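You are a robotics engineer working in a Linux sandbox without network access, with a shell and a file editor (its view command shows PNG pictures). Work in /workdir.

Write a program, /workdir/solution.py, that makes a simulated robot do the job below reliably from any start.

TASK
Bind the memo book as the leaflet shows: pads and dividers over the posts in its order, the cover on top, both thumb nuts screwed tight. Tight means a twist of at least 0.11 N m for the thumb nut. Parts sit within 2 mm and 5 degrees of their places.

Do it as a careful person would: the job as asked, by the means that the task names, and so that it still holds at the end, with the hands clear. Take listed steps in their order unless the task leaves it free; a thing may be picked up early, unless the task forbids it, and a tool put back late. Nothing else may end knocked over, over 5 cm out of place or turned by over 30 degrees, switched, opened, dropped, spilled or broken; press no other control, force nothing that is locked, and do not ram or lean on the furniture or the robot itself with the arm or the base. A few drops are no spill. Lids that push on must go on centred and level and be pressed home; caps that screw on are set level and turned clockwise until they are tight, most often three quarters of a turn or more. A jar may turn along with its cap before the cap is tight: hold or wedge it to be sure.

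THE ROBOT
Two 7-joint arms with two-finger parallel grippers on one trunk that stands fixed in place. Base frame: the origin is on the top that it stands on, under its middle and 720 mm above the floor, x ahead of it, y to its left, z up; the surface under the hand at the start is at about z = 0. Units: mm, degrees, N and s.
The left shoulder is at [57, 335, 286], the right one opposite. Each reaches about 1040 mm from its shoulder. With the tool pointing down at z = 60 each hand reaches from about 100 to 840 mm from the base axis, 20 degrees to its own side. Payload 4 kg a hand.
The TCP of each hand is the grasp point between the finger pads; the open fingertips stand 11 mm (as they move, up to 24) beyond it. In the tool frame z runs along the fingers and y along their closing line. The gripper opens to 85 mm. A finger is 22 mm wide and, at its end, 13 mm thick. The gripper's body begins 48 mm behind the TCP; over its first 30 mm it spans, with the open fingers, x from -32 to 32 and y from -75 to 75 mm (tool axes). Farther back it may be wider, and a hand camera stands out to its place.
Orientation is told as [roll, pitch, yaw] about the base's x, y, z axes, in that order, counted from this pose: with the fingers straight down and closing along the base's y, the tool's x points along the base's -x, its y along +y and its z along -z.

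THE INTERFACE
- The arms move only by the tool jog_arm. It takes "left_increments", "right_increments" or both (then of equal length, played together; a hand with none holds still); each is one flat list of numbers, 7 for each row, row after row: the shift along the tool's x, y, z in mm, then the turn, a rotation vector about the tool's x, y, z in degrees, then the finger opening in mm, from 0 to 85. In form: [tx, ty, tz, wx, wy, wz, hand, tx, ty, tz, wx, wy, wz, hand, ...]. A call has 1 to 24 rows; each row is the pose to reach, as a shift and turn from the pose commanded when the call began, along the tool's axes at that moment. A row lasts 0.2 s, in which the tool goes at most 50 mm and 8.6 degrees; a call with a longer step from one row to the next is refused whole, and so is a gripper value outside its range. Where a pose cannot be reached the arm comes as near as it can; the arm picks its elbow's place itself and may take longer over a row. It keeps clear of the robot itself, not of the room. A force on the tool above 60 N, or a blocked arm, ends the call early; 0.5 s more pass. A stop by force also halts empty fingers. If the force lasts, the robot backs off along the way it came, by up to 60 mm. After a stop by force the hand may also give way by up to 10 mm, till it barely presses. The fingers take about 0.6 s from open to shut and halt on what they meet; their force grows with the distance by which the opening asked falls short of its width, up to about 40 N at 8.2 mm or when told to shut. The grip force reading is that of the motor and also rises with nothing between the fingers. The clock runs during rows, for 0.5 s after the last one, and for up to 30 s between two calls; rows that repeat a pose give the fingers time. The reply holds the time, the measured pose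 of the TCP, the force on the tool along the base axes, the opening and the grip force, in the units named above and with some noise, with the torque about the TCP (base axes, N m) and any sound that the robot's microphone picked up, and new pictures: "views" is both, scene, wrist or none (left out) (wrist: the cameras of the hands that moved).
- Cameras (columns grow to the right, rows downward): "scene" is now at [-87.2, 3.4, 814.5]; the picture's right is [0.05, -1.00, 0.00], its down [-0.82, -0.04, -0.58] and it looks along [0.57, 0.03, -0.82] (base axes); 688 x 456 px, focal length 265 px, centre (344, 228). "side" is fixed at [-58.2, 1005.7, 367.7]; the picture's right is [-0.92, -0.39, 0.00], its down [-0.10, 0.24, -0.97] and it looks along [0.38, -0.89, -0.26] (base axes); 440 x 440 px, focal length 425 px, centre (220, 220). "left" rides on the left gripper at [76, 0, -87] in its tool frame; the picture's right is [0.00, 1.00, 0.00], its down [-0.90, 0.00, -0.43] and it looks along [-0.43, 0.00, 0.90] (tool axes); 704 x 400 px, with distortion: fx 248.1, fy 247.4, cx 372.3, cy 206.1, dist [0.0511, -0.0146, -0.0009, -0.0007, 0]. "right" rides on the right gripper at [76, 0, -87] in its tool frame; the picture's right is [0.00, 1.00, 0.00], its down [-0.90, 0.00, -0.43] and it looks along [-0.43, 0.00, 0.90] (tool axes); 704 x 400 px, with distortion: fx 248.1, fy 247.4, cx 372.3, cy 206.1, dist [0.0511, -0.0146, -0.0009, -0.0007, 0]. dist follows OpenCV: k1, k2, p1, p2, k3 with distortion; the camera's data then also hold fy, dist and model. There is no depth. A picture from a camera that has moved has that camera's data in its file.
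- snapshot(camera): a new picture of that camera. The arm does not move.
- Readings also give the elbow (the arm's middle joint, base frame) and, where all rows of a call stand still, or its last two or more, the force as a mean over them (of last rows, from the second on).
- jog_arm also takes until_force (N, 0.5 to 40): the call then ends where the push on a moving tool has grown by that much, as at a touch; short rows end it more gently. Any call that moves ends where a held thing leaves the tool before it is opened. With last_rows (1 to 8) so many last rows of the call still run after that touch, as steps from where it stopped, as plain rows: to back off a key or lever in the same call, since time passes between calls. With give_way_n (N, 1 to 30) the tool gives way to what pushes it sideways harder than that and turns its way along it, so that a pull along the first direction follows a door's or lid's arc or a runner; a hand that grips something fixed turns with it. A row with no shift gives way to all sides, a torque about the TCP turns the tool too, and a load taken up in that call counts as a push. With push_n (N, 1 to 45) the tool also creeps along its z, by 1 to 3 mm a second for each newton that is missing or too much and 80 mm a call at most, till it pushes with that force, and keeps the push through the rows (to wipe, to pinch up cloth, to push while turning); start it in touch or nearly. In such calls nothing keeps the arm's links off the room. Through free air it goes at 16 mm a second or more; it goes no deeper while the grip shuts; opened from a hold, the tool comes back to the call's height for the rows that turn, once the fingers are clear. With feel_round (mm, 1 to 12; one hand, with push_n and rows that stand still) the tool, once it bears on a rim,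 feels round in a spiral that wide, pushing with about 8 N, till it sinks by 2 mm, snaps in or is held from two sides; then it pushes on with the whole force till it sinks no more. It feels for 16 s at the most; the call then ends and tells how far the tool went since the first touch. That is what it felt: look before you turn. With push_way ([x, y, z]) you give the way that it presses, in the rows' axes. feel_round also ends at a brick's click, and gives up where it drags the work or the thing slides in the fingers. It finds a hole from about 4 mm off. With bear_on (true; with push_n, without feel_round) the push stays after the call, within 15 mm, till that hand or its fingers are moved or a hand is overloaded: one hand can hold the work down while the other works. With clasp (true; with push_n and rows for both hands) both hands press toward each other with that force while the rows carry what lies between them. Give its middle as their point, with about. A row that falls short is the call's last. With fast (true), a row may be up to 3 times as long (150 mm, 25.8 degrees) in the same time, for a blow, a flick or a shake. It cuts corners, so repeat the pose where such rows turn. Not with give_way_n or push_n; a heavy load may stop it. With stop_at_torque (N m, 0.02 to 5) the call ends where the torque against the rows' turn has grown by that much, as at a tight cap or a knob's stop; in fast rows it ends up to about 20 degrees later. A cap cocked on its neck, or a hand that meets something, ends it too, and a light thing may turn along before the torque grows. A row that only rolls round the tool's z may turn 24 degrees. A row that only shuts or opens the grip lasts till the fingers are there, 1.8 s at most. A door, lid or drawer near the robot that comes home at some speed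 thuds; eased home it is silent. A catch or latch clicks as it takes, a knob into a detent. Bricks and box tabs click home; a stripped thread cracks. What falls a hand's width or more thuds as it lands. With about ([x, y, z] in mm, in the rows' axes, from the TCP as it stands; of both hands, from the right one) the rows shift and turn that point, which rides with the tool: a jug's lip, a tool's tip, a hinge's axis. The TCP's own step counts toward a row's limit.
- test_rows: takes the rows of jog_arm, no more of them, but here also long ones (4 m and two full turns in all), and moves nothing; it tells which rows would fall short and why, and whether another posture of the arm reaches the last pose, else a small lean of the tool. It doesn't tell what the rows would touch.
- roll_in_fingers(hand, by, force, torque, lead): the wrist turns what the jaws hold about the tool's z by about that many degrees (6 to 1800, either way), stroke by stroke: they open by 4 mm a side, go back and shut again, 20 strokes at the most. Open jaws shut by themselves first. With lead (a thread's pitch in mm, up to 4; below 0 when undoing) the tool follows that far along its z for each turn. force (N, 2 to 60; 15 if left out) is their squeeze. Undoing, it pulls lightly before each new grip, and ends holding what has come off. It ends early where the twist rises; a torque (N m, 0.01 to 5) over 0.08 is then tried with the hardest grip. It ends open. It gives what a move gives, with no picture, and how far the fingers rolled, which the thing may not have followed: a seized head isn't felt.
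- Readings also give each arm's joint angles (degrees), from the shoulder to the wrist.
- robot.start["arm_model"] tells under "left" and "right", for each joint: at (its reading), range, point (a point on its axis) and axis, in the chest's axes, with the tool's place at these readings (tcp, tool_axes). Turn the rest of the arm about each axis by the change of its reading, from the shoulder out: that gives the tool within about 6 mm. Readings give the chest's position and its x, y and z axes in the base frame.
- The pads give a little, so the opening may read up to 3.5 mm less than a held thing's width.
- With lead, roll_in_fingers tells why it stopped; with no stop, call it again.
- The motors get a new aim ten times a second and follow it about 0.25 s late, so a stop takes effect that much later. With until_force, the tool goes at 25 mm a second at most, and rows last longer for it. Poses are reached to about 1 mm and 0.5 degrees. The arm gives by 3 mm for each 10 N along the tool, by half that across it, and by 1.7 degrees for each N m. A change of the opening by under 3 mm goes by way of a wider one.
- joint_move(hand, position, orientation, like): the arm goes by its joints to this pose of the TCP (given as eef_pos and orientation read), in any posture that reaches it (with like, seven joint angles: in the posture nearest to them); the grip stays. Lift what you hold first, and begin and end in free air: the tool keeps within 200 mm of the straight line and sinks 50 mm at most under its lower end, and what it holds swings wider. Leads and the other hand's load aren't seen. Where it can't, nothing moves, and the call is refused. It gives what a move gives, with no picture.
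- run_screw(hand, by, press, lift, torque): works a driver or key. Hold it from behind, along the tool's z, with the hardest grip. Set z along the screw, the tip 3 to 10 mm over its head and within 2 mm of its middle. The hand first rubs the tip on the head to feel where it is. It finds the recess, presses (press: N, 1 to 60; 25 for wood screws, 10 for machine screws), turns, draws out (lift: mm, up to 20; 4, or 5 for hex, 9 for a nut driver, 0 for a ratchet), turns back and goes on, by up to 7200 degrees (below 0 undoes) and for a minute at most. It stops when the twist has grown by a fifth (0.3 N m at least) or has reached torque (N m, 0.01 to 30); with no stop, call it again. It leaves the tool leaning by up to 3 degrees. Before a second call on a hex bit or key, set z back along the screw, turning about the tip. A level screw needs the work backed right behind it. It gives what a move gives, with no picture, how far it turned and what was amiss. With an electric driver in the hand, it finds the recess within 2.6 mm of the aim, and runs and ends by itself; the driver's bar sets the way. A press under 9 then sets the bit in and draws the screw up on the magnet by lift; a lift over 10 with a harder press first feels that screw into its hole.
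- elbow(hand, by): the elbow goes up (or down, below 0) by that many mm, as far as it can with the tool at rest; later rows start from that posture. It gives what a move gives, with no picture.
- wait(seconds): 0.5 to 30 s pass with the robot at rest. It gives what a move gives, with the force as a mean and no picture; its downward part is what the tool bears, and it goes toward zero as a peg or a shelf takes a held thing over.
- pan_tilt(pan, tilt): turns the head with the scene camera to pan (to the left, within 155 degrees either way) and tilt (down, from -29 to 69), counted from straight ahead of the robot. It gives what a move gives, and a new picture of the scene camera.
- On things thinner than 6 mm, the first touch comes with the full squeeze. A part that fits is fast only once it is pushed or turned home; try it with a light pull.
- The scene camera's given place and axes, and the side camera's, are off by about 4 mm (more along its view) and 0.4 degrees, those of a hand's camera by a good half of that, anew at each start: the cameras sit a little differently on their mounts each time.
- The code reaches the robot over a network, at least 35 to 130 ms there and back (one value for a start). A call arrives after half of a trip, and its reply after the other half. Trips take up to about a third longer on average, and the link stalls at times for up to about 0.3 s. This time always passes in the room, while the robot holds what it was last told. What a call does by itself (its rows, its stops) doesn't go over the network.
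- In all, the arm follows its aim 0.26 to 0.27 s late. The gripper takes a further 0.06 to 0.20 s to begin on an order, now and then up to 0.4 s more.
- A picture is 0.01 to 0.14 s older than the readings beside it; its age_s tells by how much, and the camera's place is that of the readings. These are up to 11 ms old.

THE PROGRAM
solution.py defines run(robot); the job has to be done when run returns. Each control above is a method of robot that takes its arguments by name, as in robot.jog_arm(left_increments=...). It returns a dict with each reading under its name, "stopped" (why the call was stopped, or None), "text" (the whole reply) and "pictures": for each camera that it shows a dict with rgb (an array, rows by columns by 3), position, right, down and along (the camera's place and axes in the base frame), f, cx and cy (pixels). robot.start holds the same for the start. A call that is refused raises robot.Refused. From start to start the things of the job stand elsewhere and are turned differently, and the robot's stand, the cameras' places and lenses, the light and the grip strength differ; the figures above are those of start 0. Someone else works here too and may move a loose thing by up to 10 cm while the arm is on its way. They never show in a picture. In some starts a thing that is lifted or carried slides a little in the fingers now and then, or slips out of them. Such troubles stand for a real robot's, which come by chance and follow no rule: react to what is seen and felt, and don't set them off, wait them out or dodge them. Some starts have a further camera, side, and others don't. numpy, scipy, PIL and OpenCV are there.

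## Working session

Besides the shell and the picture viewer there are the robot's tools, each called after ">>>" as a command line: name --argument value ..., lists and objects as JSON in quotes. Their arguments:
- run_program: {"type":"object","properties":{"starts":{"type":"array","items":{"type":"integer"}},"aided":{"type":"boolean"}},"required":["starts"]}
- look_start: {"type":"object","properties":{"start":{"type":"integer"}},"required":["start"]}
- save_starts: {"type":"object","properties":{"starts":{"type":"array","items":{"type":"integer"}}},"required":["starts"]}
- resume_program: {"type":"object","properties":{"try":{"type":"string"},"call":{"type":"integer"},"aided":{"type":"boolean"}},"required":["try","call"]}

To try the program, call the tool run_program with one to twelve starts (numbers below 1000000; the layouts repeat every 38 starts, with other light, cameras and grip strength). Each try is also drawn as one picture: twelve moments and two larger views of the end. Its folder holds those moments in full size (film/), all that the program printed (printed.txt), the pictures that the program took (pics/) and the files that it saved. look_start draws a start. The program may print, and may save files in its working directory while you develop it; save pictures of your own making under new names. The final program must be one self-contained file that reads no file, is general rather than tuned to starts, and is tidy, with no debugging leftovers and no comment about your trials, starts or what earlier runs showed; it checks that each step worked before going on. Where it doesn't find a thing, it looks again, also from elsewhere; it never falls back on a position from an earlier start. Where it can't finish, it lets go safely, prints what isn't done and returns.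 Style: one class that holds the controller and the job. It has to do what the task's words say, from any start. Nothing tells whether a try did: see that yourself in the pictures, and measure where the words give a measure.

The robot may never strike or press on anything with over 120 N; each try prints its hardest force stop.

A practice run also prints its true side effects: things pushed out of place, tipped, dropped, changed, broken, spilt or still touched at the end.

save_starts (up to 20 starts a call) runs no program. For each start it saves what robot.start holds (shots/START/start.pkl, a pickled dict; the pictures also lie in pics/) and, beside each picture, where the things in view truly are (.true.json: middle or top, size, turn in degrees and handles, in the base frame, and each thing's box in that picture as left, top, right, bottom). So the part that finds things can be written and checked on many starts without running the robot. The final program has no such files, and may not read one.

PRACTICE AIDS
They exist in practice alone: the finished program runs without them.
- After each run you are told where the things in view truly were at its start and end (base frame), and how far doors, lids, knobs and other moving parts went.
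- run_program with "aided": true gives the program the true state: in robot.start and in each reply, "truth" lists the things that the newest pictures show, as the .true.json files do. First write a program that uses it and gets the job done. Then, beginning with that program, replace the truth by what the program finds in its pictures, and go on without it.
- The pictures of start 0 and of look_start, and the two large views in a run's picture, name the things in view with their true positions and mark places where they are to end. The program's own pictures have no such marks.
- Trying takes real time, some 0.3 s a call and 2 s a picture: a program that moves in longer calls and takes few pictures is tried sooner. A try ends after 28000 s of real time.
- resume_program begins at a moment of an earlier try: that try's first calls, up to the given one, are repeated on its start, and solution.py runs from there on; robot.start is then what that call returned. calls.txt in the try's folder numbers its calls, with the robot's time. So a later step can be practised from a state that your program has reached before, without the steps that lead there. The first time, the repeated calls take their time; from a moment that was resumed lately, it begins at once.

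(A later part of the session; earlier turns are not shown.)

>>> run_program --starts '[79,81,82,165,19,20,45,8,9,48,49,12]' --aided true

```text
start 79: the program ran to its end; ended at 1604 s after 538 calls; force stops 0; side effects: none; picture: runs/017_start79/film.png
truly, at the start (base frame, mm): punched note pad middle [346.0, -30.0, 24.0], turned -21.0 degrees; tab divider middle [380.0, -7.0, 19.0], turned -98.0 degrees; punched note pad middle [163.0, -602.0, 24.0], turned 19.0 degrees; tab divider middle [300.0, -550.0, 19.0], turned -87.0 degrees; punched note pad middle [149.0, -35.0, 4.0], turned 81.0 degrees; tab divider middle [126.0, -558.0, 19.0], turned -87.0 degrees; punched note pad middle [339.0, -582.0, 24.0], turned 127.0 degrees; front cover middle [624.0, -29.0, 5.0], turned 74.0 degrees; thumb nut middle [273.0, -179.0, 8.0], turned -18.0 degrees; thumb nut middle [217.0, -303.0, 8.0], turned -28.0 degrees; page rest middle [424.0, -6.0, 9.0], turned -98.0 degrees; page rest middle [256.0, -545.0, 9.0], turned -87.0 degrees; pen end knob middle [300.0, 225.0, 19.0], turned -90.0 degrees; leaflet middle [576.0, -328.0, 118.0], turned -92.0 degrees; nut board middle [400.0, -320.0, 8.0], turned -90.0 degrees; back cover middle [290.0, -320.0, 31.0], turned -90.0 degrees
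truly, at the end (base frame, mm): punched note pad middle [290.0, -320.0, 12.0], turned -89.0 degrees; tab divider middle [290.0, -327.0, 17.0], turned -89.0 degrees; punched note pad middle [290.0, -320.0, 22.0], turned -89.0 degrees; tab divider middle [290.0, -327.0, 27.0], turned -89.0 degrees; punched note pad middle [289.0, -320.0, 32.0], turned -89.0 degrees; tab divider middle [290.0, -327.0, 37.0], turned -89.0 degrees; punched note pad middle [290.0, -320.0, 42.0], turned -89.0 degrees; front cover middle [289.0, -320.0, 47.0], turned -89.0 degrees; thumb nut middle [308.0, -359.0, 56.0], turned 59.0 degrees; thumb nut middle [308.0, -279.0, 56.0], turned -174.0 degrees; round bead middle [350.0, 275.0, 19.0], turned -90.0 degrees; spacer bead middle [300.0, 275.0, 16.0], turned -90.0 degrees; pen end knob middle [300.0, 225.0, 19.0], turned -90.0 degrees; bead pattern card middle [584.0, 290.0, 128.0], turned -90.0 degrees; bead board middle [300.0, 250.0, 10.0], turned -90.0 degrees; round bead middle [250.0, 275.0, 19.0], turned -90.0 degrees
The book is bound in the leaflet's order, and both nuts took 0.16 N m.

start 81: the program ran to its end; ended at 745 s after 405 calls; force stops 0; side effects: none; picture: runs/017_start81/film.png
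truly, at the start (base frame, mm): punched note pad middle [192.0, 184.0, 4.0], turned 62.0 degrees; tab divider middle [428.0, 292.0, 19.0], turned -89.0 degrees; punched note pad middle [277.0, -172.0, 7.0], turned 99.0 degrees; tab divider middle [425.0, -303.0, 19.0], turned -92.0 degrees; punched note pad middle [287.0, 322.0, 16.0], turned -142.0 degrees; tab divider middle [251.0, -299.0, 19.0], turned -92.0 degrees; punched note pad middle [509.0, -321.0, 20.0], turned 12.0 degrees; front cover middle [666.0, 325.0, 6.0], turned -134.0 degrees; thumb nut middle [377.0, 174.0, 8.0], turned 25.0 degrees; thumb nut middle [216.0, 41.0, 8.0], turned -105.0 degrees; page rest middle [471.0, 299.0, 9.0], turned -89.0 degrees; leaflet middle [599.0, 4.0, 118.0], turned -92.0 degrees; nut board middle [400.0, 30.0, 8.0], turned -90.0 degrees; page rest middle [382.0, -295.0, 9.0], turned -92.0 degrees; back cover middle [290.0, 30.0, 31.0], turned -90.0 degrees; window handle middle [779.0, 207.0, 607.0], turned to 0.0 degrees (shut 0.0, open 90.0)
truly, at the end (base frame, mm): punched note pad middle [290.0, 30.0, 12.0], turned -90.0 degrees; tab divider middle [290.0, 23.0, 17.0], turned -90.0 degrees; punched note pad middle [289.0, 30.0, 22.0], turned -90.0 degrees; tab divider middle [290.0, 23.0, 27.0], turned -90.0 degrees; punched note pad middle [290.0, 29.0, 31.0], turned -89.0 degrees; tab divider middle [290.0, 23.0, 36.0], turned -90.0 degrees; punched note pad middle [291.0, 29.0, 41.0], turned -90.0 degrees; front cover middle [666.0, 325.0, 6.0], turned -134.0 degrees; thumb nut middle [377.0, 174.0, 8.0], turned 25.0 degrees; thumb nut middle [216.0, 41.0, 8.0], turned -105.0 degrees; page rest middle [382.0, -295.0, 9.0], turned -92.0 degrees;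 page rest middle [471.0, 299.0, 9.0], turned -89.0 degrees; pen end knob middle [300.0, 575.0, 19.0], turned -90.0 degrees; beehive bead middle [250.0, 575.0, 22.0], turned -90.0 degrees; round bead middle [350.0, 625.0, 19.0], turned -90.0 degrees; bead board middle [300.0, 600.0, 10.0], turned -90.0 degrees
truly, parts that move: window handle turns from 0 (shut) to 90 (open) degrees: 0 at the start, 0 to 0 on the way, 0 at the end
Not done: the front cover could not be put on. Still to be bound or tightened: front cover, thumb nut, thumb nut.

start 82: the program ran to its end; ended at 1313 s after 522 calls; force stops 0; side effects: none; picture: runs/017_start82/film.png
truly, at the start (base frame, mm): punched note pad middle [373.0, 464.0, 23.0], turned -87.0 degrees; tab divider middle [326.0, 496.0, 19.0], turned -91.0 degrees; punched note pad middle [263.0, 45.0, 6.0], turned 29.0 degrees; tab divider middle [357.0, -145.0, 19.0], turned -82.0 degrees; punched note pad middle [169.0, 363.0, 4.0], turned -90.0 degrees; tab divider middle [185.0, -170.0, 19.0], turned -82.0 degrees; punched note pad middle [170.0, -161.0, 24.0], turned 136.0 degrees; front cover middle [508.0, 536.0, 18.0], turned 99.0 degrees; thumb nut middle [318.0, 312.0, 8.0], turned -141.0 degrees; thumb nut middle [163.0, 146.0, 8.0], turned 53.0 degrees; page rest middle [313.0, -145.0, 9.0], turned -82.0 degrees; nut board middle [400.0, 180.0, 8.0], turned -90.0 degrees; back cover middle [290.0, 180.0, 31.0], turned -90.0 degrees; bead pattern card middle [583.0, 790.0, 128.0], turned -90.0 degrees; pen end knob middle [300.0, 725.0, 19.0], turned -90.0 degrees; page rest middle [370.0, 502.0, 9.0], turned -91.0 degrees
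truly, at the end (base frame, mm): punched note pad middle [290.0, 181.0, 12.0], turned -89.0 degrees; tab divider middle [290.0, 174.0, 17.0], turned -89.0 degrees; punched note pad middle [290.0, 181.0, 22.0], turned -89.0 degrees; tab divider middle [290.0, 174.0, 27.0], turned -89.0 degrees; punched note pad middle [290.0, 180.0, 32.0], turned -89.0 degrees; tab divider middle [290.0, 173.0, 37.0], turned -89.0 degrees; punched note pad middle [290.0, 181.0, 42.0], turned -89.0 degrees; front cover middle [290.0, 180.0, 47.0], turned -89.0 degrees; thumb nut middle [308.0, 141.0, 56.0], turned -9.0 degrees; thumb nut middle [307.0, 221.0, 56.0], turned 68.0 degrees; page rest middle [370.0, 502.0, 9.0], turned -91.0 degrees; beehive bead middle [250.0, 725.0, 22.0], turned -90.0 degrees; pen end knob middle [300.0, 725.0, 19.0], turned -90.0 degrees; page rest middle [313.0, -145.0, 9.0], turned -82.0 degrees; bead board middle [300.0, 750.0, 10.0], turned -90.0 degrees; round bead middle [250.0, 775.0, 19.0], turned -90.0 degrees
The book is bound in the leaflet's order, and both nuts took 0.16 N m.

start 165: the program ran to its end; ended at 1418 s after 487 calls; force stops 0; side effects: none; picture: runs/017_start165/film.png
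truly, at the start (base frame, mm): punched note pad middle [341.0, -65.0, 22.0], turned 104.0 degrees; tab divider middle [237.0, -117.0, 19.0], turned -95.0 degrees; punched note pad middle [159.0, -747.0, 24.0], turned 90.0 degrees; tab divider middle [339.0, -725.0, 19.0], turned -102.0 degrees; punched note pad middle [84.0, -111.0, 4.0], turned 82.0 degrees; tab divider middle [169.0, -690.0, 19.0], turned -102.0 degrees; punched note pad middle [349.0, -747.0, 24.0], turned -85.0 degrees; front cover middle [506.0, -114.0, 5.0], turned -16.0 degrees; thumb nut middle [200.0, -360.0, 8.0], turned -144.0 degrees; thumb nut middle [320.0, -554.0, 8.0], turned 172.0 degrees; leaflet middle [607.0, -420.0, 118.0], turned -90.0 degrees; nut board middle [400.0, -420.0, 8.0], turned -90.0 degrees; page rest middle [280.0, -115.0, 9.0], turned -95.0 degrees; bead pattern card middle [584.0, 190.0, 128.0], turned -90.0 degrees; pen end knob middle [300.0, 125.0, 19.0], turned -90.0 degrees; back cover middle [290.0, -420.0, 31.0], turned -90.0 degrees
truly, at the end (base frame, mm): punched note pad middle [290.0, -420.0, 12.0], turned -89.0 degrees; tab divider middle [290.0, -427.0, 17.0], turned -90.0 degrees; punched note pad middle [290.0, -420.0, 22.0], turned -90.0 degrees; tab divider middle [290.0, -426.0, 27.0], turned -90.0 degrees; punched note pad middle [290.0, -420.0, 32.0], turned -90.0 degrees; tab divider middle [290.0, -427.0, 37.0], turned -90.0 degrees; punched note pad middle [290.0, -420.0, 42.0], turned -90.0 degrees; front cover middle [290.0, -420.0, 47.0], turned -90.0 degrees; thumb nut middle [307.0, -380.0, 56.0], turned -44.0 degrees; thumb nut middle [308.0, -460.0, 56.0], turned -78.0 degrees; beadable pen middle [380.0, 339.0, 24.0],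 turned 90.0 degrees; beadable pen middle [430.0, 339.0, 24.0], turned 90.0 degrees; pen display block middle [280.0, 340.0, 24.0], turned -90.0 degrees; pen rest middle [405.0, 340.0, 11.0], turned -90.0 degrees; round bead middle [350.0, 175.0, 19.0], turned -90.0 degrees; bead pattern card middle [584.0, 190.0, 128.0], turned -90.0 degrees
The book is bound in the leaflet's order, and both nuts took 0.16 N m.

start 19: the simulator could not run this start; take another

start 20: the simulator could not run this start; take another

start 45: the program ran to its end; ended at 1114 s after 440 calls; force stops 0; side effects: none; picture: runs/017_start45/film.png
truly, at the start (base frame, mm): punched note pad middle [287.0, 358.0, 24.0], turned -169.0 degrees; tab divider middle [261.0, 394.0, 19.0], turned -94.0 degrees; punched note pad middle [179.0, 18.0, 4.0], turned -131.0 degrees; tab divider middle [337.0, -275.0, 19.0], turned -93.0 degrees; punched note pad middle [313.0, 227.0, 4.0], turned -179.0 degrees; tab divider middle [163.0, -266.0, 19.0], turned -93.0 degrees; punched note pad middle [293.0, -301.0, 24.0], turned -4.0 degrees; front cover middle [460.0, 476.0, 13.0], turned -137.0 degrees; thumb nut middle [433.0, -37.0, 8.0], turned -59.0 degrees; thumb nut middle [378.0, -61.0, 8.0], turned -126.0 degrees; nut board middle [400.0, 80.0, 8.0], turned -90.0 degrees; leaflet middle [607.0, 80.0, 118.0], turned -90.0 degrees; back cover middle [290.0, 80.0, 31.0], turned -90.0 degrees; page rest middle [305.0, 398.0, 9.0], turned -94.0 degrees; page rest middle [293.0, -266.0, 9.0], turned -93.0 degrees
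truly, at the end (base frame, mm): punched note pad middle [290.0, 80.0, 12.0], turned -89.0 degrees; tab divider middle [290.0, 73.0, 17.0], turned -90.0 degrees; punched note pad middle [290.0, 80.0, 22.0], turned -89.0 degrees; tab divider middle [290.0, 73.0, 27.0], turned -89.0 degrees; punched note pad middle [290.0, 80.0, 32.0], turned -89.0 degrees; tab divider middle [291.0, 73.0, 37.0], turned -89.0 degrees; punched note pad middle [290.0, 80.0, 42.0], turned -89.0 degrees; front cover middle [290.0, 80.0, 47.0], turned -89.0 degrees; thumb nut middle [308.0, 120.0, 56.0], turned 86.0 degrees; thumb nut middle [308.0, 40.0, 56.0], turned -22.0 degrees; page rest middle [305.0, 398.0, 9.0], turned -94.0 degrees; page rest middle [293.0, -266.0, 9.0], turned -93.0 degrees; bead board middle [300.0, 650.0, 10.0], turned -90.0 degrees; bead pattern card middle [584.0, 690.0, 128.0], turned -90.0 degrees
The book is bound in the leaflet's order, and both nuts took 0.16 N m.

start 8: the simulator could not run this start; take another

start 9: the program ran to its end; ended at 1183 s after 449 calls; force stops 0; side effects: none; picture: runs/017_start9/film.png
truly, at the start (base frame, mm): punched note pad middle [447.0, 341.0, 18.0], turned 11.0 degrees; tab divider middle [260.0, 298.0, 19.0], turned -100.0 degrees; punched note pad middle [476.0, -373.0, 23.0], turned 37.0 degrees; tab divider middle [439.0, -317.0, 19.0], turned -91.0 degrees; punched note pad middle [218.0, 394.0, 16.0], turned 35.0 degrees; tab divider middle [265.0, -316.0, 19.0], turned -90.0 degrees; punched note pad middle [253.0, -283.0, 24.0], turned 121.0 degrees; front cover middle [215.0, 225.0, 15.0], turned -177.0 degrees; thumb nut middle [411.0, -121.0, 8.0],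 turned -86.0 degrees; thumb nut middle [381.0, 115.0, 8.0], turned -116.0 degrees; page rest middle [395.0, -311.0, 9.0], turned -90.0 degrees; leaflet middle [607.0, -20.0, 118.0], turned -90.0 degrees; page rest middle [304.0, 296.0, 9.0], turned -100.0 degrees; nut board middle [400.0, -20.0, 8.0], turned -90.0 degrees; back cover middle [290.0, -20.0, 31.0], turned -90.0 degrees
truly, at the end (base frame, mm): punched note pad middle [290.0, -20.0, 12.0], turned -89.0 degrees; tab divider middle [290.0, -26.0, 17.0], turned -89.0 degrees; punched note pad middle [290.0, -19.0, 22.0], turned -89.0 degrees; tab divider middle [290.0, -26.0, 27.0], turned -89.0 degrees; punched note pad middle [290.0, -19.0, 32.0], turned -89.0 degrees; tab divider middle [290.0, -26.0, 37.0], turned -89.0 degrees; punched note pad middle [290.0, -19.0, 42.0], turned -89.0 degrees; front cover middle [290.0, -19.0, 47.0], turned -89.0 degrees; thumb nut middle [308.0, -59.0, 56.0], turned 53.0 degrees; thumb nut middle [308.0, 21.0, 56.0], turned 56.0 degrees; page rest middle [304.0, 296.0, 9.0], turned -100.0 degrees; page rest middle [395.0, -311.0, 9.0], turned -90.0 degrees; pen end knob middle [300.0, 525.0, 19.0], turned -90.0 degrees; beehive bead middle [250.0, 525.0, 22.0], turned -90.0 degrees; round bead middle [350.0, 575.0, 19.0], turned -90.0 degrees; bead board middle [300.0, 550.0, 10.0], turned -90.0 degrees
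The book is bound in the leaflet's order, and both nuts took 0.16 N m.

start 48: the program ran to its end; ended at 1136 s after 437 calls; force stops 0; side effects: none; picture: runs/017_start48/film.png
truly, at the start (base frame, mm): punched note pad middle [397.0, 349.0, 20.0], turned -15.0 degrees; tab divider middle [277.0, 319.0, 19.0], turned -96.0 degrees; punched note pad middle [155.0, -82.0, 4.0], turned -10.0 degrees; tab divider middle [345.0, -365.0, 19.0], turned -108.0 degrees; punched note pad middle [195.0, 405.0, 18.0], turned -84.0 degrees; tab divider middle [180.0, -310.0, 19.0], turned -108.0 degrees; punched note pad middle [383.0, -423.0, 23.0], turned -22.0 degrees; front cover middle [525.0, 306.0, 5.0], turned 32.0 degrees; thumb nut middle [154.0, -7.0, 8.0], turned 39.0 degrees; thumb nut middle [377.0, 87.0, 8.0], turned 104.0 degrees; leaflet middle [600.0, 11.0, 118.0], turned -92.0 degrees; nut board middle [400.0, -20.0, 8.0], turned -90.0 degrees; back cover middle [290.0, -20.0, 31.0], turned -90.0 degrees; page rest middle [321.0, 321.0, 9.0], turned -96.0 degrees; page rest middle [306.0, -345.0, 9.0], turned -108.0 degrees; pen end knob middle [300.0, 525.0, 19.0], turned -90.0 degrees
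truly, at the end (base frame, mm): punched note pad middle [290.0, -20.0, 12.0], turned -89.0 degrees; tab divider middle [290.0, -26.0, 17.0], turned -89.0 degrees; punched note pad middle [290.0, -20.0, 22.0], turned -89.0 degrees; tab divider middle [290.0, -26.0, 27.0], turned -89.0 degrees; punched note pad middle [290.0, -19.0, 32.0], turned -89.0 degrees; tab divider middle [289.0, -26.0, 37.0], turned -89.0 degrees; punched note pad middle [290.0, -19.0, 42.0], turned -89.0 degrees; front cover middle [289.0, -20.0, 47.0], turned -90.0 degrees; thumb nut middle [307.0, 21.0, 56.0], turned -82.0 degrees; thumb nut middle [308.0, -59.0, 56.0], turned -170.0 degrees; page rest middle [321.0, 321.0, 9.0], turned -96.0 degrees; page rest middle [306.0, -345.0, 9.0], turned -108.0 degrees; pen end knob middle [300.0, 525.0, 19.0], turned -90.0 degrees; beehive bead middle [250.0, 525.0, 22.0], turned -90.0 degrees; bead board middle [300.0, 550.0, 10.0], turned -90.0 degrees; spacer bead middle [300.0, 575.0, 16.0], turned -90.0 degrees
The book is bound in the leaflet's order, and both nuts took 0.16 N m.

start 49: the program ran to its end; ended at 1114 s after 448 calls; force stops 0; side effects: none; picture: runs/017_start49/film.png
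truly, at the start (base frame, mm): punched note pad middle [303.0, 292.0, 14.0], turned 42.0 degrees; tab divider middle [260.0, 396.0, 19.0], turned -94.0 degrees; punched note pad middle [313.0, -44.0, 6.0], turned 165.0 degrees; tab divider middle [334.0, -274.0, 19.0], turned -103.0 degrees; punched note pad middle [161.0, 227.0, 4.0], turned -63.0 degrees; tab divider middle [164.0, -234.0, 19.0], turned -103.0 degrees; punched note pad middle [255.0, -352.0, 14.0], turned -71.0 degrees; front cover middle [244.0, 481.0, 17.0], turned 128.0 degrees; thumb nut middle [457.0, 53.0, 8.0], turned 99.0 degrees; thumb nut middle [217.0, -8.0, 8.0], turned -103.0 degrees; leaflet middle [607.0, 80.0, 118.0], turned -90.0 degrees; page rest middle [293.0, -257.0, 9.0], turned -103.0 degrees; nut board middle [400.0, 80.0, 8.0], turned -90.0 degrees; back cover middle [290.0, 80.0, 31.0], turned -90.0 degrees; page rest middle [303.0, 400.0, 9.0], turned -94.0 degrees
truly, at the end (base frame, mm): punched note pad middle [290.0, 81.0, 12.0], turned -89.0 degrees; tab divider middle [290.0, 74.0, 17.0], turned -89.0 degrees; punched note pad middle [290.0, 81.0, 22.0], turned -89.0 degrees; tab divider middle [290.0, 74.0, 27.0], turned -89.0 degrees; punched note pad middle [290.0, 80.0, 32.0], turned -89.0 degrees; tab divider middle [290.0, 74.0, 37.0], turned -89.0 degrees; punched note pad middle [290.0, 81.0, 42.0], turned -89.0 degrees; front cover middle [291.0, 80.0, 47.0], turned -89.0 degrees; thumb nut middle [307.0, 120.0, 56.0], turned -4.0 degrees; thumb nut middle [308.0, 40.0, 56.0], turned 5.0 degrees; page rest middle [303.0, 400.0, 9.0], turned -94.0 degrees; page rest middle [293.0, -257.0, 9.0], turned -103.0 degrees; pen end knob middle [300.0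, 625.0, 19.0], turned -90.0 degrees; beehive bead middle [250.0, 625.0, 22.0], turned -90.0 degrees; bead board middle [300.0, 650.0, 10.0], turned -90.0 degrees; bead pattern card middle [584.0, 690.0, 128.0], turned -90.0 degrees
The book is bound in the leaflet's order, and both nuts took 0.16 N m.

start 12: the program ran to its end; ended at 1261 s after 457 calls; force stops 0; side effects: none; picture: runs/017_start12/film.png
truly, at the start (base frame, mm): punched note pad middle [245.0, 539.0, 24.0], turned -148.0 degrees; tab divider middle [232.0, 544.0, 19.0], turned -105.0 degrees; punched note pad middle [267.0, -63.0, 22.0], turned -145.0 degrees; tab divider middle [401.0, -167.0, 19.0], turned -103.0 degrees; punched note pad middle [330.0, 317.0, 4.0], turned -58.0 degrees; tab divider middle [231.0, -129.0, 19.0], turned -103.0 degrees; punched note pad middle [535.0, -207.0, 9.0], turned 120.0 degrees; front cover middle [481.0, 497.0, 11.0], turned 115.0 degrees; thumb nut middle [139.0, 163.0, 8.0], turned 88.0 degrees; thumb nut middle [397.0, 39.0, 8.0], turned 68.0 degrees; bead pattern card middle [584.0, 790.0, 128.0], turned -90.0 degrees; nut board middle [400.0, 180.0, 8.0], turned -90.0 degrees; back cover middle [290.0, 180.0, 31.0], turned -90.0 degrees; leaflet middle [597.0, 173.0, 118.0], turned -90.0 degrees; page rest middle [360.0, -151.0, 9.0], turned -103.0 degrees; pen end knob middle [300.0, 725.0, 19.0], turned -90.0 degrees
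truly, at the end (base frame, mm): punched note pad middle [290.0, 179.0, 12.0], turned -90.0 degrees; tab divider middle [290.0, 173.0, 17.0], turned -89.0 degrees; punched note pad middle [290.0, 179.0, 22.0], turned -89.0 degrees; tab divider middle [291.0, 173.0, 27.0], turned -89.0 degrees; punched note pad middle [290.0, 179.0, 32.0], turned -89.0 degrees; tab divider middle [291.0, 173.0, 37.0], turned -89.0 degrees; punched note pad middle [291.0, 180.0, 42.0], turned -90.0 degrees; front cover middle [291.0, 179.0, 47.0], turned -89.0 degrees; thumb nut middle [309.0, 140.0, 56.0], turned 118.0 degrees; thumb nut middle [308.0, 220.0, 56.0], turned 97.0 degrees; page rest middle [276.0, 540.0, 9.0], turned -104.0 degrees; beehive bead middle [250.0, 725.0, 22.0], turned -90.0 degrees; pen end knob middle [300.0, 725.0, 19.0], turned -90.0 degrees; page rest middle [360.0, -151.0, 9.0], turned -103.0 degrees; bead board middle [300.0, 750.0, 10.0], turned -90.0 degrees; bead pattern card middle [584.0, 790.0, 128.0], turned -90.0 degrees
The book is bound in the leaflet's order, and both nuts took 0.16 N m.
```

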